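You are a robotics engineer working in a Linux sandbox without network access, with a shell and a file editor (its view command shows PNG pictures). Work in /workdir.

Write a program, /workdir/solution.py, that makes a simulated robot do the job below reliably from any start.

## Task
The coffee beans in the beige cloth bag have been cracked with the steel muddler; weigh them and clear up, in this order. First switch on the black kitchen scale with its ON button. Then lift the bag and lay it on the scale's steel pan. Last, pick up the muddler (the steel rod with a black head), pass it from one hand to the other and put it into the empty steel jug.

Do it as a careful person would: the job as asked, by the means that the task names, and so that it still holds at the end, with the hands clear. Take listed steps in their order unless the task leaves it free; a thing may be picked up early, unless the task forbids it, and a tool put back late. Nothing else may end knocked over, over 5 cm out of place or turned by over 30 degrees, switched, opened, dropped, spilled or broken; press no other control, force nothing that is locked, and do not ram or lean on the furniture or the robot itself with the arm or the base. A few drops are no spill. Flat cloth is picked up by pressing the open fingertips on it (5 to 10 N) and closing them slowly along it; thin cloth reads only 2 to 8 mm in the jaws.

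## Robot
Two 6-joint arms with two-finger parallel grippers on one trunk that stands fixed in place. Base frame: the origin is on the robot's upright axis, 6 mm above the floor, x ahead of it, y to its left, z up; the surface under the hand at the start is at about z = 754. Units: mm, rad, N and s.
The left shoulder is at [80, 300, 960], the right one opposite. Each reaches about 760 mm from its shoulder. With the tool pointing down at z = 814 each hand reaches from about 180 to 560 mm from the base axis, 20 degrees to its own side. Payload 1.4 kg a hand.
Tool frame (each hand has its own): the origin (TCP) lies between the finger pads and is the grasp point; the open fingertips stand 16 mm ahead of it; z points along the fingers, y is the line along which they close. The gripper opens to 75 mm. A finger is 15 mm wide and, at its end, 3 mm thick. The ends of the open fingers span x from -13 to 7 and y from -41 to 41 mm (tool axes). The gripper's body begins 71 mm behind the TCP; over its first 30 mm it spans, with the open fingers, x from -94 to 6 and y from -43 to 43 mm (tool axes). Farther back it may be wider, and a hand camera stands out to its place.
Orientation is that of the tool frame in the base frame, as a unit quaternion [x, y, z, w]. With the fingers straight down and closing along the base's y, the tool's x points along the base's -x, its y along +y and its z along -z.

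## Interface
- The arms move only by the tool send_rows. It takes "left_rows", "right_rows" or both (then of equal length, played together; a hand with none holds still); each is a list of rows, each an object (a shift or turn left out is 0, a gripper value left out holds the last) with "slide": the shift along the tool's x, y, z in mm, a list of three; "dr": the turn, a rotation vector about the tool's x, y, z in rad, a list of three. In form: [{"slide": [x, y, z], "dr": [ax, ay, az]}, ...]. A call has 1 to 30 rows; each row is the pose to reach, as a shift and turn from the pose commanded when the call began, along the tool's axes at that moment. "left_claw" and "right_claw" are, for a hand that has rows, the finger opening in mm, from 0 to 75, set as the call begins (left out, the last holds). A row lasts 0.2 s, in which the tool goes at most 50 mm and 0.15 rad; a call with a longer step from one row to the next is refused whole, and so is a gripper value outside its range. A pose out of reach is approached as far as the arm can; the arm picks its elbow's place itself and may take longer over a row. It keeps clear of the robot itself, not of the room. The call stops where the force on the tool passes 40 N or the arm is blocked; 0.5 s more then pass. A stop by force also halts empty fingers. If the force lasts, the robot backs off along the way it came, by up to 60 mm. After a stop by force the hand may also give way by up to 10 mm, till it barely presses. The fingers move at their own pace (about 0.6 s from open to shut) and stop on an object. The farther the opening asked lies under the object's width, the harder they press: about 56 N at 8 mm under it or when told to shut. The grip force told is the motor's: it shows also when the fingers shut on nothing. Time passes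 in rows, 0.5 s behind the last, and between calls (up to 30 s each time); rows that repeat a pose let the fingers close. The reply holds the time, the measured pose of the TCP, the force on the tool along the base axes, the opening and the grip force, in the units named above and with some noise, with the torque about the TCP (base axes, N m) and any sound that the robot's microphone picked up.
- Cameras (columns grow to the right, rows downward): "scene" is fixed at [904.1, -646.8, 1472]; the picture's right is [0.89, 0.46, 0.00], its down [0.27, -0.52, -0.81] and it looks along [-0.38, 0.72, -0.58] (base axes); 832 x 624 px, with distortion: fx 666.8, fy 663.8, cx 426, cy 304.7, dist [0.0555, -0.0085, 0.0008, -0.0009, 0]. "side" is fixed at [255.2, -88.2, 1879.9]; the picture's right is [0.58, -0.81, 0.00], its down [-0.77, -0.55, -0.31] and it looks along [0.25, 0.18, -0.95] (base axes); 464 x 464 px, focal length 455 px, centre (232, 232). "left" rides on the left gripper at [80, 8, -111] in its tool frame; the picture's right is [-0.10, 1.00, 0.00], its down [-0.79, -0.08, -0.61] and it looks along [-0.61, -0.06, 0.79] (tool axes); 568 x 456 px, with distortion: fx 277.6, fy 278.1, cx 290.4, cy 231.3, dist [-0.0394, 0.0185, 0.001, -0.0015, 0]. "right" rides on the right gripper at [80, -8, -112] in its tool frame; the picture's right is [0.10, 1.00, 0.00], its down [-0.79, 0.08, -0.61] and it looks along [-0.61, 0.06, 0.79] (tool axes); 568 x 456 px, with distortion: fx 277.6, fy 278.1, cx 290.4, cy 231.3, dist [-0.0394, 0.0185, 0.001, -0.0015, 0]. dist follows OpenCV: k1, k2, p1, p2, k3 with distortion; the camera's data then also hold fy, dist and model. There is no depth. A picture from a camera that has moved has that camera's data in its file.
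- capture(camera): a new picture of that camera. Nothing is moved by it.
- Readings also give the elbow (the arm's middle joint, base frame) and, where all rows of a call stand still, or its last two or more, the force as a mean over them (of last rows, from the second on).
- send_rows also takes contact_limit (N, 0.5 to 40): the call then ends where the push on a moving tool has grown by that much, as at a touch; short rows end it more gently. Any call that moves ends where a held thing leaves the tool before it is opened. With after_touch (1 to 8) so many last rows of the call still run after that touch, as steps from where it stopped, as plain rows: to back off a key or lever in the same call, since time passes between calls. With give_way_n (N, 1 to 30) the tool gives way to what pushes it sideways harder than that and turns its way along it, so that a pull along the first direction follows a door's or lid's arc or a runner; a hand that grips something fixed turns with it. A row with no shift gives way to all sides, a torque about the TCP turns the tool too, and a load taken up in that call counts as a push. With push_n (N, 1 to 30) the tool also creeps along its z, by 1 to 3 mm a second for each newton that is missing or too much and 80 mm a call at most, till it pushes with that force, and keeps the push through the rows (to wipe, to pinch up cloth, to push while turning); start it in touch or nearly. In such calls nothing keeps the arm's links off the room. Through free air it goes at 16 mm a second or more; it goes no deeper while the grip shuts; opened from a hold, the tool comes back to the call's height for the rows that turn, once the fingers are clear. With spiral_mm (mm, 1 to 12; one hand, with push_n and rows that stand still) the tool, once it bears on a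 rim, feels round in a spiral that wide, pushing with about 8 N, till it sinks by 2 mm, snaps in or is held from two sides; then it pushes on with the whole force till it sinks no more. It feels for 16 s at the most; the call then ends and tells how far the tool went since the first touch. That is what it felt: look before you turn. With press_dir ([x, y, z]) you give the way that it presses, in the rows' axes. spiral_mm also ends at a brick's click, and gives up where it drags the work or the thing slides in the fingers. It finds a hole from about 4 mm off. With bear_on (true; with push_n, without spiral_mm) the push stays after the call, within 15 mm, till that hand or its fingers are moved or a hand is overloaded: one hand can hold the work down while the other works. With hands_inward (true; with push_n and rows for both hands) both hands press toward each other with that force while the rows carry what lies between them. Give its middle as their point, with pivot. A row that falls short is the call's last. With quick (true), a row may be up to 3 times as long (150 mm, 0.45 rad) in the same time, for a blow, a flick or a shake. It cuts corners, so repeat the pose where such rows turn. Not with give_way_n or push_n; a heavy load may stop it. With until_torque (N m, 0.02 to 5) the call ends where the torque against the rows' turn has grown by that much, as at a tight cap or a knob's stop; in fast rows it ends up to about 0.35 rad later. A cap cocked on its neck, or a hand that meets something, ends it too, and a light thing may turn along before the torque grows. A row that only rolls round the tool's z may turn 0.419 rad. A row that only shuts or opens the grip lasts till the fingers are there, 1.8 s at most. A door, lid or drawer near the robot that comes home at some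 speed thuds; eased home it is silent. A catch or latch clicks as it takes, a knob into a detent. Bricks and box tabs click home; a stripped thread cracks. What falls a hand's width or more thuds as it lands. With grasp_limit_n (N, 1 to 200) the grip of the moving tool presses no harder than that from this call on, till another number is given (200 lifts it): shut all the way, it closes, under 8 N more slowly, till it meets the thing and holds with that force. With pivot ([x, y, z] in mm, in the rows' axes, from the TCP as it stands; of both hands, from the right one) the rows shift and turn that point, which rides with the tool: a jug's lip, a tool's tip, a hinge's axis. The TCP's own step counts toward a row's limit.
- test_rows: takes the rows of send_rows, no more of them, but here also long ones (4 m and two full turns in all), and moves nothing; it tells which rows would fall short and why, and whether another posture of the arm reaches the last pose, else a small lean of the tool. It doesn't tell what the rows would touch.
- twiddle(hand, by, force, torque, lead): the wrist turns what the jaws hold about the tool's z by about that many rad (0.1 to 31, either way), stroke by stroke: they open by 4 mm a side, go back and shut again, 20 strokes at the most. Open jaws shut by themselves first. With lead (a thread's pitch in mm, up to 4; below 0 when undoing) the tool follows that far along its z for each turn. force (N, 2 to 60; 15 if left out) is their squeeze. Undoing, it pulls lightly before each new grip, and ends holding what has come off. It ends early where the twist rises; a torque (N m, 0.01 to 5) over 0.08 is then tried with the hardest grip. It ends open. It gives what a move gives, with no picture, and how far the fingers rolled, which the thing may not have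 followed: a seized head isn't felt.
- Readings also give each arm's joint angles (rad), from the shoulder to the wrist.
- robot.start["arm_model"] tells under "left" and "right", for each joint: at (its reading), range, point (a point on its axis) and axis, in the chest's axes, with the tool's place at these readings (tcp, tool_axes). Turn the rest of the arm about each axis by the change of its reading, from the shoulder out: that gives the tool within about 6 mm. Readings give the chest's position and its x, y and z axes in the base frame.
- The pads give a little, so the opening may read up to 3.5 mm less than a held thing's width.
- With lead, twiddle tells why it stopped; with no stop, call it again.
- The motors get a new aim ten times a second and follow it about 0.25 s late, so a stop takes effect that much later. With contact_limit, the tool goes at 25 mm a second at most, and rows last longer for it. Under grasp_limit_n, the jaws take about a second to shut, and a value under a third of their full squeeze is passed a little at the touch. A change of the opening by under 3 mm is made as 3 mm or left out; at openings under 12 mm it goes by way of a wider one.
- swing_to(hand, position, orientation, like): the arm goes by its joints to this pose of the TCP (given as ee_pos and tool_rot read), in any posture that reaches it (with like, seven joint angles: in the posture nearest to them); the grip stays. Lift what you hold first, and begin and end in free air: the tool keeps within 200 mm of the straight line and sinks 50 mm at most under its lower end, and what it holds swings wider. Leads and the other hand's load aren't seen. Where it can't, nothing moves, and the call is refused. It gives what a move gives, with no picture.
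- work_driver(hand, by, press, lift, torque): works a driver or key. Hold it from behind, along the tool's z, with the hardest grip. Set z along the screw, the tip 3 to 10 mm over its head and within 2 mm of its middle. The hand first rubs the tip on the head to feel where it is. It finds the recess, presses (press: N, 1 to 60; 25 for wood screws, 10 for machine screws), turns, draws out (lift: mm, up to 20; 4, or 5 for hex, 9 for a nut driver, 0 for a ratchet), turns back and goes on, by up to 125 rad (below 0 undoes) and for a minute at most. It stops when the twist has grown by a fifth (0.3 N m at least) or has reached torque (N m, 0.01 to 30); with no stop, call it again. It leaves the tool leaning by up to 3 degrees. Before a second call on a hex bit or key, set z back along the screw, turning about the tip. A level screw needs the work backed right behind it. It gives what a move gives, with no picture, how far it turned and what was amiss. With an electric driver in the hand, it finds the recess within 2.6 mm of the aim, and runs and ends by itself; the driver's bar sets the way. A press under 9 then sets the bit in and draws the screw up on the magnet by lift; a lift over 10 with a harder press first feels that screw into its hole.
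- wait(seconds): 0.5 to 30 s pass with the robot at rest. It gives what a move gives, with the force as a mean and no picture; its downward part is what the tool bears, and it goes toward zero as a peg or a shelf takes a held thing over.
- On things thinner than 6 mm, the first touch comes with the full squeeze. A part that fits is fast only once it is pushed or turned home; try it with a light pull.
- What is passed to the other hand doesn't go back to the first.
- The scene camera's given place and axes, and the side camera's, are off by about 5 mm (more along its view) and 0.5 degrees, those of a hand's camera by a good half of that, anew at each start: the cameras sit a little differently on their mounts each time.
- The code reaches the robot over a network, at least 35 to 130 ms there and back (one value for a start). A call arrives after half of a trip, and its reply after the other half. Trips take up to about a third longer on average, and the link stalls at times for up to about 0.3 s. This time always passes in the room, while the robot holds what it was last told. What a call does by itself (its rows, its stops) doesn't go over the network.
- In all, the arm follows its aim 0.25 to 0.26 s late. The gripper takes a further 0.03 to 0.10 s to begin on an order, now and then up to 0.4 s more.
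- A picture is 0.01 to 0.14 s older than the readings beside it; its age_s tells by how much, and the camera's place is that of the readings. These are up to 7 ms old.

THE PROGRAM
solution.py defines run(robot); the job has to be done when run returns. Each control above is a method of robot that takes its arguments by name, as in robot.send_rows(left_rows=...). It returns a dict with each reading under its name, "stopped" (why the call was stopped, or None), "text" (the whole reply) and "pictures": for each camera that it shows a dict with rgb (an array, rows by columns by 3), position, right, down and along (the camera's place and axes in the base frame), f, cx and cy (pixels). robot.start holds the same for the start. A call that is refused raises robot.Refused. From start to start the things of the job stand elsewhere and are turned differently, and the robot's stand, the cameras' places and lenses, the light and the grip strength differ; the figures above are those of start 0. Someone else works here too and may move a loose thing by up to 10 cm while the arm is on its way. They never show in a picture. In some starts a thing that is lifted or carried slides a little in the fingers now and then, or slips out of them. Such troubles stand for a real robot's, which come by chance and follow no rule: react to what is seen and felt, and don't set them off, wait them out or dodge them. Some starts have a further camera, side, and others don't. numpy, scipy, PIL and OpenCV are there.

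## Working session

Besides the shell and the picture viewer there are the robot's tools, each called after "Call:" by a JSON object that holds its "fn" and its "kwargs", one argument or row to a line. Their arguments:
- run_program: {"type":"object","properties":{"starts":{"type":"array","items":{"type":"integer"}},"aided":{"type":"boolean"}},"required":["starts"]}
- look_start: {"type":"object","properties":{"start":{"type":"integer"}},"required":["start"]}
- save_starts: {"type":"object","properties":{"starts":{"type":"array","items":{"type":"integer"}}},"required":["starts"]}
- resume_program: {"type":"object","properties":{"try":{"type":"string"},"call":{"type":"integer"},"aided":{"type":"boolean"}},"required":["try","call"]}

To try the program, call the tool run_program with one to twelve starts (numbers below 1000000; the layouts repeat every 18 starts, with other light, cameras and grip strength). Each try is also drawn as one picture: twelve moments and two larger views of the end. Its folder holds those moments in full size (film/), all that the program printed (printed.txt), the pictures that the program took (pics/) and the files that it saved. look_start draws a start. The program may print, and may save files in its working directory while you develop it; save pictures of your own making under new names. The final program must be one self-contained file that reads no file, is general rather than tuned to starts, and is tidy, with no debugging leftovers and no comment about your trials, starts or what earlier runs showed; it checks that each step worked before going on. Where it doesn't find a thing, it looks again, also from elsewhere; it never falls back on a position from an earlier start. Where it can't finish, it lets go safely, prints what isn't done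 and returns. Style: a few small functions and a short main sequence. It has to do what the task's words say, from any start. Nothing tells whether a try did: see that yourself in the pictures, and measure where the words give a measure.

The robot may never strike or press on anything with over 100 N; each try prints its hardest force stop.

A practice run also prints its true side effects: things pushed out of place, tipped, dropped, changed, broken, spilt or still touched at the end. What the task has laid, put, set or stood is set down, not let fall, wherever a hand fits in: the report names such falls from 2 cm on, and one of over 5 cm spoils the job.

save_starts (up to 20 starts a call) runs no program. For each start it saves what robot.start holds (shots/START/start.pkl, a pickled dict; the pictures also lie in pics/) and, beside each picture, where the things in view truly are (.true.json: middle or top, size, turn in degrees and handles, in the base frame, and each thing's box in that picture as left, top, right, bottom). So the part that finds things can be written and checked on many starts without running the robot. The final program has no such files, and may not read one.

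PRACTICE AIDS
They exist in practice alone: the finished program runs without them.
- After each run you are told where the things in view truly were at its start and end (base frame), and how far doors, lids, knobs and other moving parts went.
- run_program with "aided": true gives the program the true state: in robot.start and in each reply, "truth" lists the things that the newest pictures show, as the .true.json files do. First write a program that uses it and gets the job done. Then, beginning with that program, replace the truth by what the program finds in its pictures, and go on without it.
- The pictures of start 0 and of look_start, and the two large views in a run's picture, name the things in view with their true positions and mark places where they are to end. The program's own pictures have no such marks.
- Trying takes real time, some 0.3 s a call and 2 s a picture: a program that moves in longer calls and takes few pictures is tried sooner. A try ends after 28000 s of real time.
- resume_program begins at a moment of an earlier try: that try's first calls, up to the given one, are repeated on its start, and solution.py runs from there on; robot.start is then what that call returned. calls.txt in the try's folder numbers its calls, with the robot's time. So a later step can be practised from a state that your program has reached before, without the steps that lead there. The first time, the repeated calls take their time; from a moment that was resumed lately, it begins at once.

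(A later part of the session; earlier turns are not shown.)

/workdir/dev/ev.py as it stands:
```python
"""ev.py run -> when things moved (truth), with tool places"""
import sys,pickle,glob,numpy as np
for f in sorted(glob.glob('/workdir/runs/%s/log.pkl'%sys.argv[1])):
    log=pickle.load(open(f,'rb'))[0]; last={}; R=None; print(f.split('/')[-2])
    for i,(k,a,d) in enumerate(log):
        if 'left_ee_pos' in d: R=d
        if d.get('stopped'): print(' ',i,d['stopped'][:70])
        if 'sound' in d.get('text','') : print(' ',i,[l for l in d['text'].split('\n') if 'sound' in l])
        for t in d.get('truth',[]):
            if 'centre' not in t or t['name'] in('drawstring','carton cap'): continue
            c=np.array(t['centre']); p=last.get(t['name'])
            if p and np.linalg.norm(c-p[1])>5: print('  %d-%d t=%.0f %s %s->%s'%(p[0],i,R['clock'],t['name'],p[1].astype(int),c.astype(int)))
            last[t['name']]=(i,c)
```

Call:
{"fn": "run_program", "kwargs": {
  "starts": [36,37,38,39,40,41,42,43,44,45,46,47],
  "aided": true
}}

```text
start 36: the program ran to its end; ended at 279 s after 182 calls; force stops 0; side effects: none; picture: runs/020_start36/film.png
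truly, at the start (base frame, mm): power button middle [351.0, 51.0, 771.0], slid to -0.0 (shut 0.0, open 1.0); cloth bag middle [816.0, 273.0, 785.0]; scale pan top [460.0, 6.0, 778.0], turned -88.0 degrees; steel muddler middle [563.0, -230.0, 767.0], turned -88.0 degrees; steel milk jug middle [484.0, 242.0, 809.0], turned -28.0 degrees; tare button middle [354.0, -45.0, 771.0], slid to -0.0 (shut 0.0, open 1.0); kitchen scale middle [430.0, 5.0, 766.0], turned -88.0 degrees; grey plastic tub middle [676.0, -499.0, 815.0], turned -88.0 degrees; drawstring middle [740.0, 339.0, 762.0]; dish rack middle [719.0, -562.0, 827.0], turned -88.0 degrees; long steel spoon middle [781.0, -482.0, 822.0], turned -88.0 degrees; blue-handled spoon middle [800.0, -444.0, 842.0], turned 92.0 degrees; steel drain tray middle [721.0, -576.0, 762.0], turned -88.0 degrees
truly, at the end (base frame, mm): power button middle [351.0, 51.0, 771.0], slid to -0.0 (shut 0.0, open 1.0); cloth bag middle [461.0, 18.0, 795.0]; scale pan top [460.0, 6.0, 778.0], turned -88.0 degrees; steel muddler middle [448.0, 263.0, 857.0], turned -47.0 degrees; steel milk jug middle [483.0, 242.0, 809.0], turned -28.0 degrees; tall glass middle [346.0, -738.0, 829.0], turned -88.0 degrees; drawstring middle [382.0, 55.0, 779.0]; tare button middle [354.0, -45.0, 771.0], slid to -0.0 (shut 0.0, open 1.0)
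truly, parts that move: power button slides from 0 (shut) to 1 (open) mm: -0 at the start, -0 to 1.2 on the way, -0 at the end; tare button slides from 0 (shut) to 1 (open) mm: -0 at the start, -0 to -0 on the way, -0 at the end; wire clasp turns from 0 (shut) to 100 (open) degrees: -0 at the start, -0 to -0 on the way, -0 at the end; swing stopper turns from 0 (shut) to 110 (open) degrees: 0 at the start, 0 to 0 on the way, 0 at the end; frother button slides from 0 (shut) to 1 (open) mm: -0 at the start, -0 to -0 on the way, -0 at the end
Done.

start 37: the program ran to its end; ended at 284 s after 190 calls; force stops 0; side effects: none; picture: runs/020_start37/film.png
truly, at the start (base frame, mm): power button middle [274.0, -172.0, 767.0], slid to -0.0 (shut 0.0, open 1.0); cloth bag middle [740.0, 47.0, 781.0]; scale pan top [383.0, -217.0, 775.0], turned -88.0 degrees; steel muddler middle [484.0, -454.0, 763.0], turned -88.0 degrees; steel milk jug middle [360.0, 173.0, 806.0], turned -161.0 degrees; kitchen scale middle [353.0, -218.0, 763.0], turned -88.0 degrees; tare button middle [276.0, -268.0, 767.0], slid to -0.0 (shut 0.0, open 1.0); milk frother middle [694.0, 358.0, 773.0], turned -66.0 degrees; frother button middle [709.0, 360.0, 786.0], slid to -0.0 (shut 0.0, open 1.0); drawstring middle [665.0, 113.0, 758.0]; clear plastic cup middle [756.0, -278.0, 800.0], turned -68.0 degrees; phone middle [726.0, 443.0, 788.0], turned -38.0 degrees; brown pot lid middle [697.0, 590.0, 817.0], turned -48.0 degrees; small brown pot middle [700.0, 600.0, 790.0], turned -88.0 degrees; sealed cup sleeve middle [777.0, 507.0, 933.0], turned -88.0 degrees; steel saucer middle [700.0, 586.0, 764.0], turned -88.0 degrees
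truly, at the end (base frame, mm): power button middle [274.0, -172.0, 767.0], slid to -0.0 (shut 0.0, open 1.0); cloth bag middle [395.0, -216.0, 792.0]; scale pan top [383.0, -217.0, 775.0], turned -88.0 degrees; steel muddler middle [357.0, 182.0, 859.0], turned -105.0 degrees; steel milk jug middle [360.0, 173.0, 806.0], turned -161.0 degrees; tare button middle [276.0, -268.0, 767.0], slid to -0.0 (shut 0.0, open 1.0); kitchen scale middle [353.0, -218.0, 763.0], turned -88.0 degrees; drawstring middle [400.0, -125.0, 762.0]
truly, parts that move: power button slides from 0 (shut) to 1 (open) mm: -0 at the start, -0 to 1.2 on the way, -0 at the end; tare button slides from 0 (shut) to 1 (open) mm: -0 at the start, -0 to -0 on the way, -0 at the end; frother button slides from 0 (shut) to 1 (open) mm: -0 at the start, -0 to -0 on the way, -0 at the end; swing stopper turns from 0 (shut) to 110 (open) degrees: 0 at the start, 0 to 0 on the way, 0 at the end; wire clasp turns from 0 (shut) to 100 (open) degrees: -0 at the start, -0 to -0 on the way, -0 at the end; whisk turns from 0 (shut) to 360 (open) degrees: 0.1 at the start, 0.1 to 0.1 on the way, 0.1 at the end
Done.

start 38: the program ran to its end; ended at 681 s after 348 calls; force stops 1, the hardest at 43 N; side effects: phin lid was pushed out of place; drip jug was pushed out of place; plastic cup was pushed out of place; phin plate was pushed out of place; picture: runs/020_start38/film.png
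truly, at the start (base frame, mm): power button middle [227.0, -178.0, 770.0], slid to -0.0 (shut 0.0, open 1.0); cloth bag middle [695.0, -394.0, 784.0]; scale pan top [263.0, -291.0, 777.0], turned -138.0 degrees; steel muddler middle [147.0, -521.0, 766.0], turned -138.0 degrees; steel milk jug middle [474.0, -133.0, 808.0], turned 8.0 degrees; kitchen scale middle [243.0, -268.0, 765.0], turned -138.0 degrees; drawstring middle [697.0, -294.0, 761.0]; clear plastic cup middle [456.0, -615.0, 803.0], turned -118.0 degrees; round wooden board middle [669.0, -443.0, 766.0], turned -138.0 degrees; filter plate middle [439.0, -735.0, 875.0], turned -138.0 degrees; coffee drip filter middle [439.0, -735.0, 919.0], turned -138.0 degrees; measuring jug middle [431.0, -717.0, 812.0], turned 112.0 degrees; filter lid middle [439.0, -735.0, 975.0], turned -138.0 degrees
truly, at the end (base frame, mm): power button middle [227.0, -178.0, 770.0], slid to -0.0 (shut 0.0, open 1.0); cloth bag middle [264.0, -294.0, 789.0]; scale pan top [263.0, -291.0, 777.0], turned -138.0 degrees; steel muddler middle [147.0, -521.0, 766.0], turned -138.0 degrees; steel milk jug middle [474.0, -133.0, 808.0], turned 8.0 degrees; kitchen scale middle [243.0, -268.0, 765.0], turned -138.0 degrees; clear plastic cup middle [462.0, -561.0, 803.0], turned -116.0 degrees; measuring jug middle [429.0, -654.0, 812.0], turned 132.0 degrees
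truly, parts that move: power button slides from 0 (shut) to 1 (open) mm: -0 at the start, -0 to 1.2 on the way, -0 at the end; tare button slides from 0 (shut) to 1 (open) mm: -0 at the start, -0 to -0 on the way, -0 at the end; wire clasp turns from 0 (shut) to 100 (open) degrees: -0 at the start, -0 to -0 on the way, -0 at the end; swing stopper turns from 0 (shut) to 110 (open) degrees: 0 at the start, 0 to 0 on the way, 0 at the end; frother button slides from 0 (shut) to 1 (open) mm: -0 at the start, -0 to -0 on the way, -0 at the end
weigh_bag: the scale seems to have been moved
put_away: the muddler seems to have been moved
put_away: stopped in row 1 (right hand): the force on the tool passed its limit at 43 N (the readings are from after the stop); the commanded pose is now the measured one
put_away: the muddler is not to be seen
put_away: the muddler is not to be seen
put_away: stopped in row 1 (right hand): the held thing left the tool; the commanded pose is now the measured one
Not done: pass the muddler over and put it into the jug

start 39: the program ran to its end; ended at 296 s after 202 calls; force stops 0; side effects: none; picture: runs/020_start39/film.png
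truly, at the start (base frame, mm): power button middle [281.0, 32.0, 777.0], slid to -0.0 (shut 0.0, open 1.0); cloth bag middle [741.0, 264.0, 791.0]; scale pan top [391.0, -10.0, 785.0], turned -87.0 degrees; steel muddler middle [499.0, -245.0, 773.0], turned -87.0 degrees; steel milk jug middle [393.0, 161.0, 816.0], turned 139.0 degrees; tare button middle [286.0, -64.0, 777.0], slid to -0.0 (shut 0.0, open 1.0); drawstring middle [663.0, 328.0, 768.0]; grey plastic tub middle [617.0, -511.0, 821.0], turned -87.0 degrees; kitchen scale middle [361.0, -12.0, 773.0], turned -87.0 degrees; long steel spoon middle [722.0, -491.0, 829.0], turned -87.0 degrees; blue-handled spoon middle [740.0, -453.0, 848.0], turned 93.0 degrees; dish rack middle [662.0, -573.0, 833.0], turned -87.0 degrees; milk frother middle [685.0, 573.0, 783.0], turned -64.0 degrees; round wooden board middle [762.0, 213.0, 773.0], turned -87.0 degrees; steel drain tray middle [664.0, -587.0, 769.0], turned -87.0 degrees; green plastic spoon middle [769.0, -448.0, 837.0], turned 93.0 degrees
truly, at the end (base frame, mm): power button middle [281.0, 32.0, 777.0], slid to -0.0 (shut 0.0, open 1.0); cloth bag middle [390.0, -3.0, 803.0]; scale pan top [391.0, -10.0, 785.0], turned -87.0 degrees; steel muddler middle [388.0, 158.0, 870.0], turned -109.0 degrees; steel milk jug middle [393.0, 162.0, 816.0], turned 139.0 degrees; tall glass middle [292.0, -757.0, 836.0], turned -87.0 degrees; tare button middle [286.0, -64.0, 777.0], slid to -0.0 (shut 0.0, open 1.0); grey plastic tub middle [617.0, -511.0, 821.0], turned -87.0 degrees; drawstring middle [303.0, 14.0, 786.0]
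truly, parts that move: power button slides from 0 (shut) to 1 (open) mm: -0 at the start, -0 to 1.2 on the way, -0 at the end; tare button slides from 0 (shut) to 1 (open) mm: -0 at the start, -0 to -0 on the way, -0 at the end; wire clasp turns from 0 (shut) to 100 (open) degrees: -0 at the start, -0 to -0 on the way, -0 at the end; swing stopper turns from 0 (shut) to 110 (open) degrees: 0 at the start, 0 to 0 on the way, 0 at the end; frother button slides from 0 (shut) to 1 (open) mm: -0 at the start, -0 to -0 on the way, -0 at the end; whisk turns from 0 (shut) to 360 (open) degrees: 0.1 at the start, 0.1 to 0.1 on the way, 0.1 at the end
Done.

start 40: the program ran to its end; ended at 293 s after 201 calls; force stops 0; side effects: none; picture: runs/020_start40/film.png
truly, at the start (base frame, mm): power button middle [320.0, 23.0, 779.0], slid to -0.0 (shut 0.0, open 1.0); cloth bag middle [812.0, 178.0, 793.0]; scale pan top [423.0, -36.0, 786.0], turned -96.0 degrees; steel muddler middle [491.0, -285.0, 775.0], turned -96.0 degrees; steel milk jug middle [363.0, 161.0, 817.0], turned -87.0 degrees; tare button middle [310.0, -72.0, 779.0], slid to -0.0 (shut 0.0, open 1.0); kitchen scale middle [393.0, -33.0, 774.0], turned -96.0 degrees; grey plastic tub middle [564.0, -567.0, 823.0], turned -96.0 degrees; drawstring middle [746.0, 253.0, 770.0]; long steel spoon middle [671.0, -565.0, 830.0], turned -96.0 degrees; blue-handled spoon middle [695.0, -530.0, 850.0], turned 84.0 degrees; dish rack middle [598.0, -636.0, 835.0], turned -96.0 degrees; green plastic spoon middle [724.0, -530.0, 839.0], turned 84.0 degrees; steel drain tray middle [598.0, -650.0, 770.0], turned -96.0 degrees; clear plastic cup middle [784.0, -147.0, 812.0], turned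 -76.0 degrees
truly, at the end (base frame, mm): power button middle [320.0, 23.0, 779.0], slid to -0.0 (shut 0.0, open 1.0); cloth bag middle [419.0, -43.0, 802.0]; scale pan top [423.0, -36.0, 786.0], turned -96.0 degrees; steel muddler middle [344.0, 188.0, 871.0], turned -91.0 degrees; steel milk jug middle [363.0, 161.0, 817.0], turned -87.0 degrees; tare button middle [310.0, -72.0, 779.0], slid to -0.0 (shut 0.0, open 1.0); tall glass middle [204.0, -757.0, 837.0], turned -96.0 degrees; grey plastic tub middle [564.0, -567.0, 823.0], turned -96.0 degrees; drawstring middle [385.0, 23.0, 792.0]
truly, parts that move: power button slides from 0 (shut) to 1 (open) mm: -0 at the start, -0 to 1.2 on the way, -0 at the end; tare button slides from 0 (shut) to 1 (open) mm: -0 at the start, -0 to -0 on the way, -0 at the end; wire clasp turns from 0 (shut) to 100 (open) degrees: -0 at the start, -0 to -0 on the way, -0 at the end; swing stopper turns from 0 (shut) to 110 (open) degrees: 0 at the start, 0 to 0 on the way, 0 at the end; frother button slides from 0 (shut) to 1 (open) mm: -0 at the start, -0 to -0 on the way, -0 at the end; whisk turns from 0 (shut) to 360 (open) degrees: 0.1 at the start, 0.1 to 0.1 on the way, 0.1 at the end
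Done.

start 41: the program ran to its end; ended at 289 s after 193 calls; force stops 0; side effects: none; picture: runs/020_start41/film.png
truly, at the start (base frame, mm): power button middle [306.0, 13.0, 772.0], slid to -0.0 (shut 0.0, open 1.0); cloth bag middle [795.0, 176.0, 786.0]; scale pan top [409.0, -44.0, 780.0], turned -95.0 degrees; steel muddler middle [482.0, -292.0, 768.0], turned -95.0 degrees; steel milk jug middle [421.0, 146.0, 811.0], turned 65.0 degrees; tare button middle [297.0, -82.0, 772.0], slid to -0.0 (shut 0.0, open 1.0); kitchen scale middle [380.0, -42.0, 768.0], turned -95.0 degrees; grey plastic tub middle [560.0, -572.0, 816.0], turned -95.0 degrees; drawstring middle [728.0, 251.0, 763.0]; long steel spoon middle [666.0, -569.0, 824.0], turned -95.0 degrees; blue-handled spoon middle [690.0, -534.0, 843.0], turned 85.0 degrees; dish rack middle [595.0, -641.0, 828.0], turned -95.0 degrees; clear plastic cup middle [772.0, -149.0, 805.0], turned -75.0 degrees; green plastic spoon middle [719.0, -533.0, 832.0], turned 85.0 degrees; steel drain tray middle [596.0, -655.0, 764.0], turned -95.0 degrees; milk frother middle [786.0, 490.0, 778.0], turned -73.0 degrees
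truly, at the end (base frame, mm): power button middle [306.0, 13.0, 772.0], slid to -0.0 (shut 0.0, open 1.0); cloth bag middle [407.0, -50.0, 797.0]; scale pan top [409.0, -44.0, 780.0], turned -95.0 degrees; steel muddler middle [394.0, 139.0, 865.0], turned -101.0 degrees; steel milk jug middle [421.0, 146.0, 811.0], turned 65.0 degrees; tare button middle [297.0, -82.0, 772.0], slid to -0.0 (shut 0.0, open 1.0); grey plastic tub middle [560.0, -572.0, 816.0], turned -95.0 degrees; tall glass middle [203.0, -768.0, 831.0], turned -95.0 degrees; drawstring middle [322.0, -25.0, 781.0]
truly, parts that move: power button slides from 0 (shut) to 1 (open) mm: -0 at the start, -0 to 1.2 on the way, -0 at the end; tare button slides from 0 (shut) to 1 (open) mm: -0 at the start, -0 to -0 on the way, -0 at the end; wire clasp turns from 0 (shut) to 100 (open) degrees: -0 at the start, -0 to -0 on the way, -0 at the end; swing stopper turns from 0 (shut) to 110 (open) degrees: 0 at the start, 0 to 0 on the way, 0 at the end; frother button slides from 0 (shut) to 1 (open) mm: -0 at the start, -0 to -0 on the way, -0 at the end
Done.

start 42: the program ran to its end; ended at 1071 s after 471 calls; force stops 0; side effects: none; picture: runs/020_start42/film.png
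truly, at the start (base frame, mm): power button middle [279.0, -149.0, 782.0], slid to -0.0 (shut 0.0, open 1.0); cloth bag middle [734.0, -390.0, 796.0]; scale pan top [308.0, -263.0, 789.0], turned -142.0 degrees; steel muddler middle [180.0, -487.0, 778.0], turned -142.0 degrees; steel milk jug middle [426.0, -89.0, 820.0], turned 98.0 degrees; kitchen scale middle [290.0, -239.0, 777.0], turned -142.0 degrees; tare button middle [204.0, -208.0, 782.0], slid to -0.0 (shut 0.0, open 1.0); clear plastic cup middle [484.0, -598.0, 815.0], turned -122.0 degrees; round wooden board middle [705.0, -437.0, 778.0], turned -142.0 degrees; drawstring middle [742.0, -290.0, 773.0]; filter plate middle [459.0, -717.0, 887.0], turned -142.0 degrees; measuring jug middle [453.0, -698.0, 824.0], turned 108.0 degrees; coffee drip filter middle [459.0, -717.0, 931.0], turned -142.0 degrees; filter lid middle [459.0, -717.0, 987.0], turned -142.0 degrees
truly, at the end (base frame, mm): power button middle [279.0, -149.0, 782.0], slid to -0.0 (shut 0.0, open 1.0); cloth bag middle [734.0, -390.0, 796.0]; scale pan top [308.0, -263.0, 789.0], turned -142.0 degrees; steel muddler middle [180.0, -487.0, 778.0], turned -142.0 degrees; steel milk jug middle [426.0, -89.0, 820.0], turned 98.0 degrees; kitchen scale middle [290.0, -239.0, 777.0], turned -142.0 degrees; tare button middle [204.0, -208.0, 782.0], slid to -0.0 (shut 0.0, open 1.0); clear plastic cup middle [484.0, -598.0, 815.0], turned -122.0 degrees; filter lid middle [459.0, -717.0, 987.0], turned -142.0 degrees; coffee drip filter middle [459.0, -717.0, 931.0], turned -142.0 degrees; filter plate middle [459.0, -717.0, 887.0], turned -142.0 degrees; measuring jug middle [453.0, -698.0, 824.0], turned 108.0 degrees; blue-handled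 spoon middle [148.0, -804.0, 853.0], turned 38.0 degrees; grey plastic tub middle [31.0, -736.0, 826.0], turned -142.0 degrees
truly, parts that move: power button slides from 0 (shut) to 1 (open) mm: -0 at the start, -0 to -0 on the way, -0 at the end; tare button slides from 0 (shut) to 1 (open) mm: -0 at the start, -0 to -0 on the way, -0 at the end; kettle lid turns from 0 (shut) to 82 (open) degrees: -0 at the start, -0 to -0 on the way, -0 at the end
get_bearings: the muddler is not to be seen
get_bearings: the muddler is not to be seen
get_bearings: the muddler is not to be seen
get_bearings: the muddler is not to be seen
get_bearings: the muddler is not to be seen
Not done: find the things; switch the scale on; lay the bag on the pan; pass the muddler over and put it into the jug

start 43: the program ran to its end; ended at 301 s after 209 calls; force stops 0; side effects: none; picture: runs/020_start43/film.png
truly, at the start (base frame, mm): power button middle [335.0, 29.0, 771.0], slid to -0.0 (shut 0.0, open 1.0); cloth bag middle [820.0, 204.0, 785.0]; scale pan top [440.0, -26.0, 778.0], turned -94.0 degrees; steel muddler middle [518.0, -272.0, 767.0], turned -94.0 degrees; steel milk jug middle [372.0, 179.0, 809.0], turned -20.0 degrees; tare button middle [329.0, -67.0, 771.0], slid to -0.0 (shut 0.0, open 1.0); kitchen scale middle [410.0, -24.0, 766.0], turned -94.0 degrees; grey plastic tub middle [603.0, -550.0, 815.0], turned -94.0 degrees; drawstring middle [751.0, 277.0, 762.0]; long steel spoon middle [709.0, -544.0, 822.0], turned -94.0 degrees; blue-handled spoon middle [732.0, -508.0, 842.0], turned 86.0 degrees; dish rack middle [640.0, -618.0, 827.0], turned -94.0 degrees; steel drain tray middle [641.0, -632.0, 762.0], turned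 -94.0 degrees; green plastic spoon middle [761.0, -507.0, 831.0], turned 86.0 degrees
truly, at the end (base frame, mm): power button middle [335.0, 29.0, 771.0], slid to -0.0 (shut 0.0, open 1.0); cloth bag middle [438.0, -23.0, 794.0]; scale pan top [440.0, -26.0, 778.0], turned -94.0 degrees; steel muddler middle [330.0, 192.0, 864.0], turned -105.0 degrees; steel milk jug middle [372.0, 179.0, 809.0], turned -20.0 degrees; tall glass middle [251.0, -755.0, 829.0], turned -94.0 degrees; tare button middle [329.0, -67.0, 771.0], slid to -0.0 (shut 0.0, open 1.0); grey plastic tub middle [603.0, -550.0, 815.0], turned -94.0 degrees
truly, parts that move: power button slides from 0 (shut) to 1 (open) mm: -0 at the start, -0 to 1.2 on the way, -0 at the end; tare button slides from 0 (shut) to 1 (open) mm: -0 at the start, -0 to -0 on the way, -0 at the end; wire clasp turns from 0 (shut) to 100 (open) degrees: -0 at the start, -0 to -0 on the way, -0 at the end; swing stopper turns from 0 (shut) to 110 (open) degrees: 0 at the start, 0 to 0 on the way, 0 at the end; frother button slides from 0 (shut) to 1 (open) mm: -0 at the start, -0 to -0 on the way, -0 at the end; whisk turns from 0 (shut) to 360 (open) degrees: 0.1 at the start, 0.1 to 0.1 on the way, 0.1 at the end
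Done.

start 44: the program ran to its end; ended at 288 s after 185 calls; force stops 0; side effects: none; picture: runs/020_start44/film.png
truly, at the start (base frame, mm): power button middle [188.0, 334.0, 782.0], slid to -0.0 (shut 0.0, open 1.0); cloth bag middle [408.0, 799.0, 795.0]; scale pan top [301.0, 368.0, 789.0], turned -49.0 degrees; steel muddler middle [530.0, 250.0, 777.0], turned -49.0 degrees; steel milk jug middle [78.0, 577.0, 820.0], turned -143.0 degrees; kitchen scale middle [278.0, 349.0, 777.0], turned -49.0 degrees; tare button middle [251.0, 261.0, 782.0], slid to -0.0 (shut 0.0, open 1.0); tall glass middle [681.0, -282.0, 840.0], turned -49.0 degrees; clear plastic cup middle [627.0, 559.0, 814.0], turned -29.0 degrees; filter plate middle [747.0, 540.0, 887.0], turned -49.0 degrees; measuring jug middle [729.0, 533.0, 824.0], turned -159.0 degrees; coffee drip filter middle [747.0, 540.0, 930.0], turned -49.0 degrees; filter lid middle [747.0, 540.0, 987.0], turned -49.0 degrees; grey plastic tub middle [786.0, 112.0, 826.0], turned -49.0 degrees
truly, at the end (base frame, mm): power button middle [188.0, 334.0, 782.0], slid to -0.0 (shut 0.0, open 1.0); cloth bag middle [295.0, 363.0, 807.0]; scale pan top [301.0, 368.0, 789.0], turned -49.0 degrees; steel muddler middle [92.0, 566.0, 874.0], turned 4.0 degrees; steel milk jug middle [78.0, 576.0, 820.0], turned -142.0 degrees; drawstring middle [312.0, 445.0, 795.0]; kitchen scale middle [278.0, 349.0, 777.0], turned -49.0 degrees
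truly, parts that move: power button slides from 0 (shut) to 1 (open) mm: -0 at the start, -0 to 1.2 on the way, -0 at the end; tare button slides from 0 (shut) to 1 (open) mm: -0 at the start, -0 to -0 on the way, -0 at the end; wire clasp turns from 0 (shut) to 100 (open) degrees: -0 at the start, -0 to -0 on the way, -0 at the end; swing stopper turns from 0 (shut) to 110 (open) degrees: 0 at the start, 0 to 0 on the way, 0 at the end; frother button slides from 0 (shut) to 1 (open) mm: -0 at the start, -0 to -0 on the way, -0 at the end; whisk turns from 0 (shut) to 360 (open) degrees: 0.1 at the start, 0.1 to 0.1 on the way, 0.1 at the end
Done.

start 45: the program ran to its end; ended at 514 s after 278 calls; force stops 0; side effects: none; picture: runs/020_start45/film.png
truly, at the start (base frame, mm): power button middle [273.0, -173.0, 773.0], slid to -0.0 (shut 0.0, open 1.0); cloth bag middle [742.0, -386.0, 787.0]; scale pan top [309.0, -286.0, 781.0], turned -138.0 degrees; steel muddler middle [194.0, -517.0, 769.0], turned -138.0 degrees; steel milk jug middle [431.0, -194.0, 812.0], turned -55.0 degrees; kitchen scale middle [289.0, -263.0, 769.0], turned -138.0 degrees; tare button middle [202.0, -237.0, 773.0], slid to -0.0 (shut 0.0, open 1.0); clear plastic cup middle [505.0, -609.0, 806.0], turned -118.0 degrees; drawstring middle [744.0, -286.0, 764.0]; round wooden board middle [716.0, -435.0, 769.0], turned -138.0 degrees; filter plate middle [488.0, -729.0, 879.0], turned -138.0 degrees; coffee drip filter middle [488.0, -729.0, 922.0], turned -138.0 degrees; measuring jug middle [480.0, -711.0, 815.0], turned 112.0 degrees; filter lid middle [488.0, -729.0, 978.0], turned -138.0 degrees
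truly, at the end (base frame, mm): power button middle [273.0, -173.0, 773.0], slid to -0.0 (shut 0.0, open 1.0); cloth bag middle [275.0, -253.0, 794.0]; scale pan top [309.0, -286.0, 781.0], turned -138.0 degrees; steel muddler middle [467.0, -222.0, 859.0], turned -120.0 degrees; steel milk jug middle [490.0, -255.0, 812.0], turned -56.0 degrees; kitchen scale middle [289.0, -263.0, 769.0], turned -138.0 degrees; tare button middle [202.0, -237.0, 773.0], slid to -0.0 (shut 0.0, open 1.0); drawstring middle [206.0, -202.0, 785.0]; clear plastic cup middle [505.0, -609.0, 806.0], turned -118.0 degrees; filter lid middle [488.0, -729.0, 978.0], turned -138.0 degrees; coffee drip filter middle [488.0, -729.0, 922.0], turned -138.0 degrees; filter plate middle [488.0, -729.0, 879.0], turned -138.0 degrees; measuring jug middle [480.0, -711.0, 815.0], turned 112.0 degrees
truly, parts that move: power button slides from 0 (shut) to 1 (open) mm: -0 at the start, -0 to 1.1 on the way, -0 at the end; tare button slides from 0 (shut) to 1 (open) mm: -0 at the start, -0 to -0 on the way, -0 at the end; wire clasp turns from 0 (shut) to 100 (open) degrees: -0 at the start, -0 to -0 on the way, -0 at the end; swing stopper turns from 0 (shut) to 110 (open) degrees: 0 at the start, 0 to 0 on the way, 0 at the end; frother button slides from 0 (shut) to 1 (open) mm: -0 at the start, -0 to -0 on the way, -0 at the end; kettle lid turns from 0 (shut) to 82 (open) degrees: -0 at the start, -0 to -0 on the way, -0 at the end
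Done.

start 46: the program ran to its end; ended at 271 s after 174 calls; force stops 0; side effects: none; picture: runs/020_start46/film.png
truly, at the start (base frame, mm): power button middle [301.0, 114.0, 777.0], slid to -0.0 (shut 0.0, open 1.0); cloth bag middle [780.0, 304.0, 791.0]; scale pan top [407.0, 62.0, 784.0], turned -92.0 degrees; steel muddler middle [494.0, -181.0, 773.0], turned -92.0 degrees; steel milk jug middle [486.0, 213.0, 815.0], turned 6.0 degrees; grey plastic tub middle [587.0, -456.0, 821.0], turned -92.0 degrees; kitchen scale middle [377.0, 64.0, 772.0], turned -92.0 degrees; tare button middle [297.0, 18.0, 777.0], slid to -0.0 (shut 0.0, open 1.0); dish rack middle [625.0, -523.0, 833.0], turned -92.0 degrees; long steel spoon middle [693.0, -447.0, 828.0], turned -92.0 degrees; blue-handled spoon middle [714.0, -411.0, 848.0], turned 88.0 degrees; drawstring middle [709.0, 375.0, 768.0]; steel drain tray middle [627.0, -537.0, 768.0], turned -92.0 degrees; green plastic spoon middle [743.0, -408.0, 837.0], turned 88.0 degrees; long steel spoon middle [669.0, -600.0, 771.0], turned -127.0 degrees; round wooden board middle [797.0, 251.0, 773.0], turned -92.0 degrees
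truly, at the end (base frame, mm): power button middle [301.0, 114.0, 777.0], slid to -0.0 (shut 0.0, open 1.0); cloth bag middle [403.0, 68.0, 800.0]; scale pan top [407.0, 62.0, 784.0], turned -92.0 degrees; steel muddler middle [441.0, 208.0, 869.0], turned -93.0 degrees; steel milk jug middle [486.0, 213.0, 815.0], turned 7.0 degrees; tall glass middle [241.0, -672.0, 835.0], turned -92.0 degrees; drawstring middle [337.0, 106.0, 789.0]; grey plastic tub middle [587.0, -456.0, 821.0], turned -92.0 degrees; kitchen scale middle [377.0, 64.0, 772.0], turned -92.0 degrees; dish rack middle [625.0, -523.0, 833.0], turned -92.0 degrees; tare button middle [297.0, 18.0, 777.0], slid to -0.0 (shut 0.0, open 1.0)
truly, parts that move: power button slides from 0 (shut) to 1 (open) mm: -0 at the start, -0 to 0.8 on the way, -0 at the end; tare button slides from 0 (shut) to 1 (open) mm: -0 at the start, -0 to -0 on the way, -0 at the end; wire clasp turns from 0 (shut) to 100 (open) degrees: -0 at the start, -0 to -0 on the way, -0 at the end; swing stopper turns from 0 (shut) to 110 (open) degrees: 0 at the start, 0 to 0 on the way, 0 at the end; frother button slides from 0 (shut) to 1 (open) mm: -0 at the start, -0 to -0 on the way, -0 at the end
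Done.

start 47: the program ran to its end; ended at 1009 s after 481 calls; force stops 0; side effects: none; picture: runs/020_start47/film.png
truly, at the start (base frame, mm): power button middle [274.0, -147.0, 771.0], slid to -0.0 (shut 0.0, open 1.0); cloth bag middle [770.0, -285.0, 785.0]; scale pan top [327.0, -253.0, 778.0], turned -129.0 degrees; steel muddler middle [249.0, -499.0, 767.0], turned -129.0 degrees; steel milk jug middle [554.0, 35.0, 809.0], turned 12.0 degrees; kitchen scale middle [304.0, -234.0, 766.0], turned -129.0 degrees; tare button middle [213.0, -222.0, 771.0], slid to -0.0 (shut 0.0, open 1.0); clear plastic cup middle [570.0, -542.0, 804.0], turned -109.0 degrees; round wooden board middle [752.0, -338.0, 767.0], turned -129.0 degrees; drawstring middle [756.0, -186.0, 762.0]; filter plate middle [572.0, -663.0, 876.0], turned -129.0 degrees; coffee drip filter middle [572.0, -663.0, 920.0], turned -129.0 degrees; measuring jug middle [562.0, -647.0, 813.0], turned 121.0 degrees; filter lid middle [572.0, -663.0, 976.0], turned -129.0 degrees
truly, at the end (base frame, mm): power button middle [274.0, -147.0, 771.0], slid to -0.0 (shut 0.0, open 1.0); cloth bag middle [337.0, -249.0, 793.0]; scale pan top [327.0, -253.0, 778.0], turned -129.0 degrees; steel muddler middle [249.0, -499.0, 767.0], turned -129.0 degrees; steel milk jug middle [554.0, 35.0, 809.0], turned 12.0 degrees; kitchen scale middle [304.0, -234.0, 766.0], turned -129.0 degrees; drawstring middle [270.0, -197.0, 781.0]; clear plastic cup middle [570.0, -542.0, 804.0], turned -109.0 degrees; grey plastic tub middle [157.0, -775.0, 815.0], turned -129.0 degrees; filter lid middle [572.0, -663.0, 976.0], turned -129.0 degrees; coffee drip filter middle [572.0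, -663.0, 920.0], turned -129.0 degrees; blue-handled spoon middle [287.0, -815.0, 842.0], turned 51.0 degrees; filter plate middle [572.0, -663.0, 876.0], turned -129.0 degrees; long steel spoon middle [248.0, -831.0, 822.0], turned -129.0 degrees
truly, parts that move: power button slides from 0 (shut) to 1 (open) mm: -0 at the start, -0 to 1.2 on the way, -0 at the end; tare button slides from 0 (shut) to 1 (open) mm: -0 at the start, -0 to -0 on the way, -0 at the end; kettle lid turns from 0 (shut) to 82 (open) degrees: -0 at the start, -0 to -0 on the way, -0 at the end; wire clasp turns from 0 (shut) to 100 (open) degrees: -0 at the start, -0 to -0 on the way, -0 at the end; swing stopper turns from 0 (shut) to 110 (open) degrees: 0 at the start, 0 to 0 on the way, 0 at the end; frother button slides from 0 (shut) to 1 (open) mm: -0 at the start, -0 to -0 on the way, -0 at the end
get_bearings: the muddler is not to be seen
put_away: the muddler is not to be seen
put_away: out of reach
put_away: the muddler is not to be seen
put_away: the muddler is not to be seen
put_away: out of reach
Not done: pass the muddler over and put it into the jug
```

```bash
cd /workdir/dev; cut -c1-130 ../runs/020_start38/notes.txt | grep -v " plan \| fit \|hint\|survey" | head -90; python3 ev.py 020_start38 | grep -v bag
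```

```text
6 measure scale left 0.78 [283.57, -250.92, 758.0, 5.43]
32 measure jug right 0.83 [455.44, -133.11, 753.11, 0.12]
37 measure muddler right 0.75 [558.15, -767.17, 753.11, 2.28]
39 measure muddler right 0.76 [677.83, -824.57, 753.11, 3.13]
41 measure muddler right 0.68 [640.74, -656.22, 753.11, 0.66]
43 measure muddler right 0.69 [869.06, -86.32, 753.11, 5.76]
45 measure muddler right 0.75 [561.73, -468.83, 753.11, 3.97]
50 measure bag right 0.82 [672.23, -415.87, 782.11, 5.45]
53 measure scale right 0.54 [263.49, -294.28, 753.11, 5.36]
58 measure scale right 0.74 [262.39, -290.94, 753.11, 5.37]
58 display 0.09
60 hover scale scene 0.55 [-2.73, -5.58, -0.0, -0.06]
61 hover scale side 0.51 [-12.5, 68.01, 0.0, -1.32]
63 hover scale right 0.46 [2.0, 3.01, -0.0, 0.02]
67 hover scale scene 0.53 [98.94, 100.4, 0.0, -2.14]
68 hover scale side 0.41 [50.83, -58.48, -0.0, -0.19]
70 hover scale right 0.33 [-2.7, -5.07, -0.0, -0.05]
75 measure scale right 0.57 [237.69, -281.98, 753.07, 6.16]
80 measure scale right 0.74 [261.71, -291.29, 753.07, 5.37]
80 display 0.83
82 measure bag right 0.79 [672.48, -420.56, 782.05, 5.44]
82 off pan [-367.66, -245.44, -29.0]
85 hover bag scene 0.89 [-1.54, 3.2, 0.0, 0.0]
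86 hover bag side 0.71 [-0.96, 1.9, 0.0, 0.03]
88 hover bag right 0.56 [7.94, 0.16, 0.0, 0.01]
96 hover bag scene 0.76 [-0.51, 2.83, 0.0, 0.04]
97 hover bag side 0.4 [66.49, 16.34, -0.0, -1.44]
99 hover bag right 0.28 [93.82, -25.79, -0.0, -4.9]
101 pinch [[-5.17, 11.28, 12.26]] 6.6
103 beyond [4.510000228881836, 4.210000038146973, 3.940000057220459]
103 carry 270.22
105 beyond [4.420000076293945, 4.119999885559082, 3.8499999046325684]
106 hover scale scene 0.9 [1.55, -0.1, 0.0, -0.14]
107 hover scale side 0.57 [-8.48, 3.24, 0.0, -0.1]
109 hover scale right 0.42 [103.3, -102.05, -0.0, -3.04]
113 hover scale scene 0.67 [-114.67, -126.55, -0.0, -2.46]
114 TROUBLE the scale seems to have been moved
115 beyond [4.46999979019165, 4.179999828338623, 3.9000000953674316]
116 hover scale scene 0.88 [0.25, -0.74, -0.0, -0.13]
117 hover scale side 0.58 [-9.14, 3.23, 0.0, -0.12]
119 hover scale right 0.41 [101.79, -104.27, 0.0, -3.04]
123 hover scale scene 0.66 [-115.45, -126.66, 0.0, -2.47]
124 hover scale side 0.51 [68.59, 99.03, 0.0, -3.92]
126 hover scale right 0.33 [-24.61, 0.88, -0.0, -2.83]
131 beyond [4.78000020980835, 4.53000020980835, 4.21999979019165]
136 beyond [4.760000228881836, 4.489999771118164, 4.190000057220459]
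141 beyond [4.78000020980835, 4.519999980926514, 4.21999979019165]
146 measure bag right 0.84 [232.1, -271.1, 782.05, 4.05]
146 off pan [-1.85, 9.94, -29.0]
148 measure muddler right 0.7 [559.87, -460.39, 753.05, 3.99]
153 measure muddler right 0.79 [533.89, -737.36, 753.05, 5.93]
155 measure muddler right 0.69 [568.2, -759.68, 753.05, 3.9]
157 measure muddler right 0.59 [770.84, -97.05, 753.05, 5.24]
159 measure muddler right 0.74 [253.25, -173.09, 753.05, 5.36]
162 measure jug left 0.89 [454.61, -134.52, 753.05, 0.17]
165 measure muddler right 0.75 [256.54, -174.62, 753.05, 5.32]
168 hover muddler scene 0.65 [61.19, -46.18, 0.0, -0.61]
169 hover muddler side 0.75 [-28.38, -11.06, -0.0, 0.26]
170 TROUBLE the muddler seems to have been moved
172 measure muddler right 0.71 [263.58, -174.43, 753.05, 5.27]
177 measure muddler right 0.8 [533.47, -736.25, 753.05, 5.93]
179 measure muddler right 0.68 [567.95, -759.53, 753.05, 3.91]
181 measure muddler right 0.66 [740.87, -144.92, 753.05, 5.76]
183 measure muddler right 0.63 [-155.07, -901.42, 753.05, 3.69]
185 measure muddler right 0.75 [252.37, -173.11, 753.05, 5.36]
188 measure jug left 0.86 [453.93, -133.07, 753.05, 0.18]
191 measure muddler right 0.75 [255.86, -173.81, 753.05, 5.33]
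194 hover muddler scene 0.64 [61.62, -46.83, -0.0, -0.61]
195 hover muddler side 0.73 [-27.36, -11.37, 0.0, 0.25]
196 hover muddler left 0.11 [118.27, 124.47, -0.0, -4.26]
197 hover muddler right 0.43 [109.81, -88.8, 0.0, -1.29]
203 TROUBLE stopped in row 1 (right hand): the force on the tool passed its limit at 43 N (the readings are from after the stop); 
205 measure muddler right 0.7 [262.97, -173.03, 753.05, 5.27]
210 measure muddler right 0.79 [542.19, -738.45, 753.05, 5.91]
212 measure muddler right 0.65 [424.2, -894.43, 753.05, 0.65]
214 measure muddler right 0.64 [740.78, -144.54, 753.05, 5.76]
216 measure muddler right 0.68 [370.95, -1011.06, 753.05, 3.29]
218 measure muddler right 0.69 [562.61, -470.53, 753.05, 3.98]
220 measure muddler right 0.72 [257.87, -172.97, 753.05, 5.32]
223 measure jug left 0.86 [456.78, -134.55, 753.05, 0.12]
226 measure muddler right 0.7 [262.8, -173.87, 753.05, 5.27]
231 measure muddler right 0.59 [768.53, -96.38, 753.05, 5.25]
233 measure muddler right 0.66 [371.52, -1011.13, 753.05, 3.28]
235 measure muddler right 0.72 [254.94, -171.53, 753.05, 5.35]
237 measure muddler right 0.72 [560.98, -466.2, 753.05, 3.99]
239 measure muddler right 0.68 [414.47, -716.85, 753.05, 0.96]
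249 measure muddler right 0.63 [730.1, -665.86, 753.05, 5.39]
253 measure muddler right 0.7 [751.64, -125.41, 753.05, 0.91]
257 measure muddler right 0.72 [413.44, -864.43, 753.05, 4.62]
257 TROUBLE the muddler is not to be seen
020_start38
  40-41 t=92 plastic tumbler [ 453 -941 1121]->[ 606 -805 1121]
  41-41 t=92 plastic tumbler [ 606 -805 1121]->[ 531 -871 1121]
  133 stopped in row 1 (right hand): the held thing left the tool; the comma
  182-182 t=324 long steel spoon [  92 -848  821]->[ -36 -937  764]
  182-183 t=324 long steel spoon [ -36 -937  764]->[  92 -848  821]
  183-183 t=324 long steel spoon [  92 -848  821]->[ -36 -937  764]
  202 stopped in row 1 (right hand): the force on the tool passed its limit 
  183-244 t=456 long steel spoon [ -36 -937  764]->[  92 -848  821]
  256-257 t=483 plastic tumbler [ 531 -871 1121]->[ 453 -941 1121]
  319-319 t=623 long steel spoon [  92 -848  821]->[ -36 -937  764]
  319-320 t=623 long steel spoon [ -36 -937  764]->[  92 -848  821]
  320-320 t=623 long steel spoon [  92 -848  821]->[ -36 -937  764]
  334-335 t=660 plastic tumbler [ 453 -941 1121]->[ 531 -871 1121]
  335-335 t=660 plastic tumbler [ 531 -871 1121]->[ 453 -941 1121]
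  338-339 t=669 filter lid [ 442 -740  975]->[ 439 -861  943]
  338-339 t=669 coffee drip filter [ 441 -737  919]->[ 441 -821  811]
  338-339 t=669 filter plate [ 439 -735  875]->[ 433 -783  770]
  338-339 t=669 measuring jug [ 431 -717  812]->[ 429 -660  812]
  339-340 t=669 coffee drip filter [ 441 -821  811]->[ 439 -801  811]
  339-340 t=669 measuring jug [ 429 -660  812]->[ 429 -654  812]
  339-340 t=669 filter plate [ 433 -783  770]->[ 433 -780  758]
  340-341 t=669 coffee drip filter [ 439 -801  811]->[ 438 -785  804]
  343-344 t=672 syrup cap [ 555 -808  933]->[ 559 -815  933]
  343-344 t=672 square glass bottle [ 553 -807  848]->[ 557 -814  848]
  343-344 t=672 filter lid [ 439 -861  943]->[ 467 -841  855]
  343-344 t=672 coffee drip filter [ 438 -785  804]->[ 439 -781  801]
  344-345 t=673 filter lid [ 467 -841  855]->[ 483 -836  816]
  346 stopped in row 3 (right hand): the arm was blocked; the commanded pose
  347 stopped in row 1 (right hand): the held thing left the tool; the comma
  338-348 t=681 clear plastic cup [ 456 -615  803]->[ 462 -561  803]
```

```bash
cd /workdir/dev; cut -c1-130 ../runs/020_start45/notes.txt | grep -v " plan \| fit \|hint\|hover" | head -70; python3 ev.py 020_start45 | grep -v muddler
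```

```text
6 measure scale left 0.78 [324.72, -262.07, 758.0, 5.47]
32 measure jug right 0.92 [418.85, -179.09, 759.06, 5.34]
37 measure muddler right 0.64 [586.83, -766.24, 759.06, 1.18]
39 measure muddler right 0.73 [648.52, -722.99, 759.06, 3.63]
41 measure muddler right 0.71 [648.63, -721.96, 759.06, 3.51]
44 measure muddler left 0.65 [472.79, -329.5, 759.06, 4.55]
47 measure muddler right 0.81 [726.77, -808.71, 759.06, 2.81]
49 measure muddler right 0.73 [712.84, -795.11, 759.06, 3.18]
54 measure bag right 0.79 [710.08, -408.59, 788.06, 5.47]
57 measure scale right 0.77 [315.04, -278.48, 759.06, 5.48]
57 display 0.03
73 measure scale right 0.77 [305.26, -289.26, 759.47, 5.34]
73 display 0.72
75 measure bag right 0.77 [707.2, -411.27, 788.46, 5.44]
75 off pan [-355.19, -241.19, -29.0]
99 pinch [[-6.41, 7.91, 9.53]] 0.8
101 beyond [4.590000152587891, 4.369999885559082, 4.119999885559082]
101 carry 250.98
103 beyond [4.46999979019165, 4.25, 4.019999980926514]
119 beyond [4.510000228881836, 4.440000057220459, 4.329999923706055]
122 measure bag right 0.65 [300.74, -291.81, 788.46, 0.28]
122 off pan [12.05, -22.75, -29.0]
124 measure muddler right 0.71 [534.32, -843.76, 759.46, 1.48]
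129 measure muddler right 0.64 [656.65, -546.82, 759.46, 5.26]
131 measure muddler right 0.71 [649.66, -727.1, 759.46, 3.63]
133 measure muddler right 0.6 [467.57, -749.67, 759.46, 0.05]
135 measure muddler right 0.81 [726.82, -812.51, 759.46, 2.8]
137 measure muddler right 0.7 [718.83, -816.49, 759.46, 2.84]
140 measure muddler left 0.65 [232.19, -235.52, 759.46, 4.5]
143 measure muddler right 0.6 [155.89, -924.11, 759.46, 4.34]
146 survey muddler 0.6899999976158142 [521.1, 148.52, 759.46, 5.69]
148 measure muddler left 0.59 [615.39, 45.81, 759.46, 6.02]
151 survey muddler 0.7400000095367432 [402.52, -198.42, 759.46, 0.58]
153 measure muddler right 0.49 [442.58, -168.21, 759.46, 2.81]
156 survey muddler 0.5899999737739563 [262.27, -137.71, 759.46, 4.11]
159 survey muddler 0.6899999976158142 [249.46, -139.74, 759.46, 5.56]
161 measure muddler right 0.68 [260.0, -146.15, 759.46, 5.5]
164 survey muddler 0.4699999988079071 [173.76, 959.2, 759.46, 5.45]
167 survey muddler 0.6399999856948853 [-120.36, -732.68, 759.46, 4.21]
169 measure muddler right 0.69 [-108.39, -905.37, 759.46, 3.7]
172 survey muddler 0.6800000071525574 [1074.2, 51.83, 759.46, 6.0]
175 survey muddler 0.75 [716.22, -827.88, 759.46, 3.22]
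177 measure muddler right 0.71 [716.46, -823.55, 759.46, 3.02]
180 survey muddler 0.6700000166893005 [970.76, 165.26, 759.46, 3.88]
183 survey muddler 0.6899999976158142 [874.84, -89.23, 759.46, 5.82]
185 measure muddler right 0.65 [810.13, -117.82, 759.46, 0.96]
188 survey muddler 0.5199999809265137 [233.37, 1078.55, 759.46, 3.59]
191 survey muddler 0.7300000190734863 [389.46, -993.1, 759.46, 3.99]
193 measure muddler right 0.73 [394.44, -1009.58, 759.46, 2.67]
196 measure jug left 0.75 [477.57, -239.17, 759.46, 5.27]
198 measure jug left 0.79 [478.97, -235.93, 759.46, 5.26]
201 measure muddler right 0.69 [289.45, -890.17, 759.46, 0.73]
206 measure muddler right 0.64 [656.35, -546.35, 759.46, 5.26]
208 measure muddler right 0.74 [649.48, -726.86, 759.46, 3.63]
210 measure muddler right 0.71 [650.63, -721.92, 759.46, 3.5]
212 measure muddler right 0.61 [648.49, -678.88, 759.46, 0.07]
214 measure muddler right 0.81 [727.68, -811.23, 759.46, 2.81]
216 measure muddler right 0.69 [681.38, -681.35, 759.46, 2.74]
218 measure muddler right 0.73 [143.04, -437.8, 759.46, 5.32]
220 measure muddler right 0.72 [124.36, -432.87, 759.46, 5.42]
235 pick True [[-0.96, 0.0, 0.26, 71.02], [0.0, 1.0, -0.0, 0.7], [-0.26, -0.0, -0.96, 23.98]] 21.6
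236 meet 1.05 -1.92 5.5 8.55 [370.0, -140.0, 889.46] 0.91
236 carry 268.74
251 take [[-0.87, 0.47, -0.17, 149.07], [-0.0, -0.35, -0.94, 1.33], [-0.5, -0.81, 0.3, 88.8]] 23.2
254 carry 330.15
270 depth 0.73
277 stands 0.9700000286102295
020_start45
  38-38 t=87 plastic tumbler [ 655 -798 1124]->[ 581 -864 1124]
  38-39 t=87 plastic tumbler [ 581 -864 1124]->[ 655 -798 1124]
  39-39 t=87 plastic tumbler [ 655 -798 1124]->[ 581 -864 1124]
  40-40 t=90 plastic tumbler [ 581 -864 1124]->[ 655 -798 1124]
  40-41 t=90 plastic tumbler [ 655 -798 1124]->[ 581 -864 1124]
  41-41 t=90 plastic tumbler [ 581 -864 1124]->[ 655 -798 1124]
  41-46 t=109 plastic tumbler [ 655 -798 1124]->[ 581 -864 1124]
  46-46 t=109 plastic tumbler [ 581 -864 1124]->[ 655 -798 1124]
  46-47 t=109 plastic tumbler [ 655 -798 1124]->[ 581 -864 1124]
  47-47 t=109 plastic tumbler [ 581 -864 1124]->[ 655 -798 1124]
  47-48 t=112 plastic tumbler [ 655 -798 1124]->[ 581 -864 1124]
  48-48 t=112 plastic tumbler [ 581 -864 1124]->[ 655 -798 1124]
  48-49 t=112 plastic tumbler [ 655 -798 1124]->[ 581 -864 1124]
  49-49 t=112 plastic tumbler [ 581 -864 1124]->[ 655 -798 1124]
  98-99 t=178 cloth bag [ 742 -386  787]->[ 741 -386  797]
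  99-100 t=184 cloth bag [ 741 -386  797]->[ 697 -378  928]
  101-102 t=190 cloth bag [ 697 -378  928]->[ 310 -273  919]
  107-108 t=193 cloth bag [ 310 -273  919]->[ 308 -273  865]
  109-110 t=196 cloth bag [ 310 -275  865]->[ 311 -275  820]
  114-115 t=199 cloth bag [ 311 -275  820]->[ 308 -273  798]
  115-116 t=200 cloth bag [ 308 -273  798]->[ 297 -264  795]
  116-117 t=201 cloth bag [ 297 -264  795]->[ 287 -254  795]
  117-118 t=203 cloth bag [ 287 -254  795]->[ 275 -253  794]
  130-130 t=229 plastic tumbler [ 655 -798 1124]->[ 581 -864 1124]
  130-131 t=229 plastic tumbler [ 581 -864 1124]->[ 655 -798 1124]
  131-131 t=229 plastic tumbler [ 655 -798 1124]->[ 581 -864 1124]
  132-132 t=232 plastic tumbler [ 581 -864 1124]->[ 655 -798 1124]
  132-133 t=232 plastic tumbler [ 655 -798 1124]->[ 581 -864 1124]
  133-133 t=232 plastic tumbler [ 581 -864 1124]->[ 655 -798 1124]
  133-134 t=235 plastic tumbler [ 655 -798 1124]->[ 581 -864 1124]
  134-134 t=235 plastic tumbler [ 581 -864 1124]->[ 655 -798 1124]
  134-135 t=235 plastic tumbler [ 655 -798 1124]->[ 581 -864 1124]
  135-135 t=235 plastic tumbler [ 581 -864 1124]->[ 655 -798 1124]
  151-152 t=282 steel milk jug [ 431 -194  812]->[ 448 -212  812]
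  152-153 t=282 steel milk jug [ 448 -212  812]->[ 471 -235  812]
  153-154 t=288 steel milk jug [ 471 -235  812]->[ 490 -255  812]
  168-168 t=320 long steel spoon [ 141 -845  825]->[  15 -934  767]
  168-169 t=320 long steel spoon [  15 -934  767]->[ 141 -845  825]
  169-169 t=320 long steel spoon [ 141 -845  825]->[  15 -934  767]
  169-190 t=372 long steel spoon [  15 -934  767]->[ 141 -845  825]
  177-192 t=375 plastic tumbler [ 655 -798 1124]->[ 503 -935 1124]
  201-205 t=409 plastic tumbler [ 503 -935 1124]->[ 655 -798 1124]
  207-207 t=412 plastic tumbler [ 655 -798 1124]->[ 581 -864 1124]
  207-208 t=412 plastic tumbler [ 581 -864 1124]->[ 655 -798 1124]
  208-208 t=412 plastic tumbler [ 655 -798 1124]->[ 581 -864 1124]
  209-209 t=415 plastic tumbler [ 581 -864 1124]->[ 655 -798 1124]
  209-210 t=415 plastic tumbler [ 655 -798 1124]->[ 581 -864 1124]
  210-210 t=415 plastic tumbler [ 581 -864 1124]->[ 655 -798 1124]
  210-211 t=418 plastic tumbler [ 655 -798 1124]->[ 581 -864 1124]
  211-211 t=418 plastic tumbler [ 581 -864 1124]->[ 655 -798 1124]
  211-212 t=418 plastic tumbler [ 655 -798 1124]->[ 581 -864 1124]
  212-212 t=418 plastic tumbler [ 581 -864 1124]->[ 655 -798 1124]
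  212-213 t=420 plastic tumbler [ 655 -798 1124]->[ 581 -864 1124]
  213-213 t=420 plastic tumbler [ 581 -864 1124]->[ 655 -798 1124]
  213-214 t=420 plastic tumbler [ 655 -798 1124]->[ 581 -864 1124]
  214-214 t=420 plastic tumbler [ 581 -864 1124]->[ 655 -798 1124]
```

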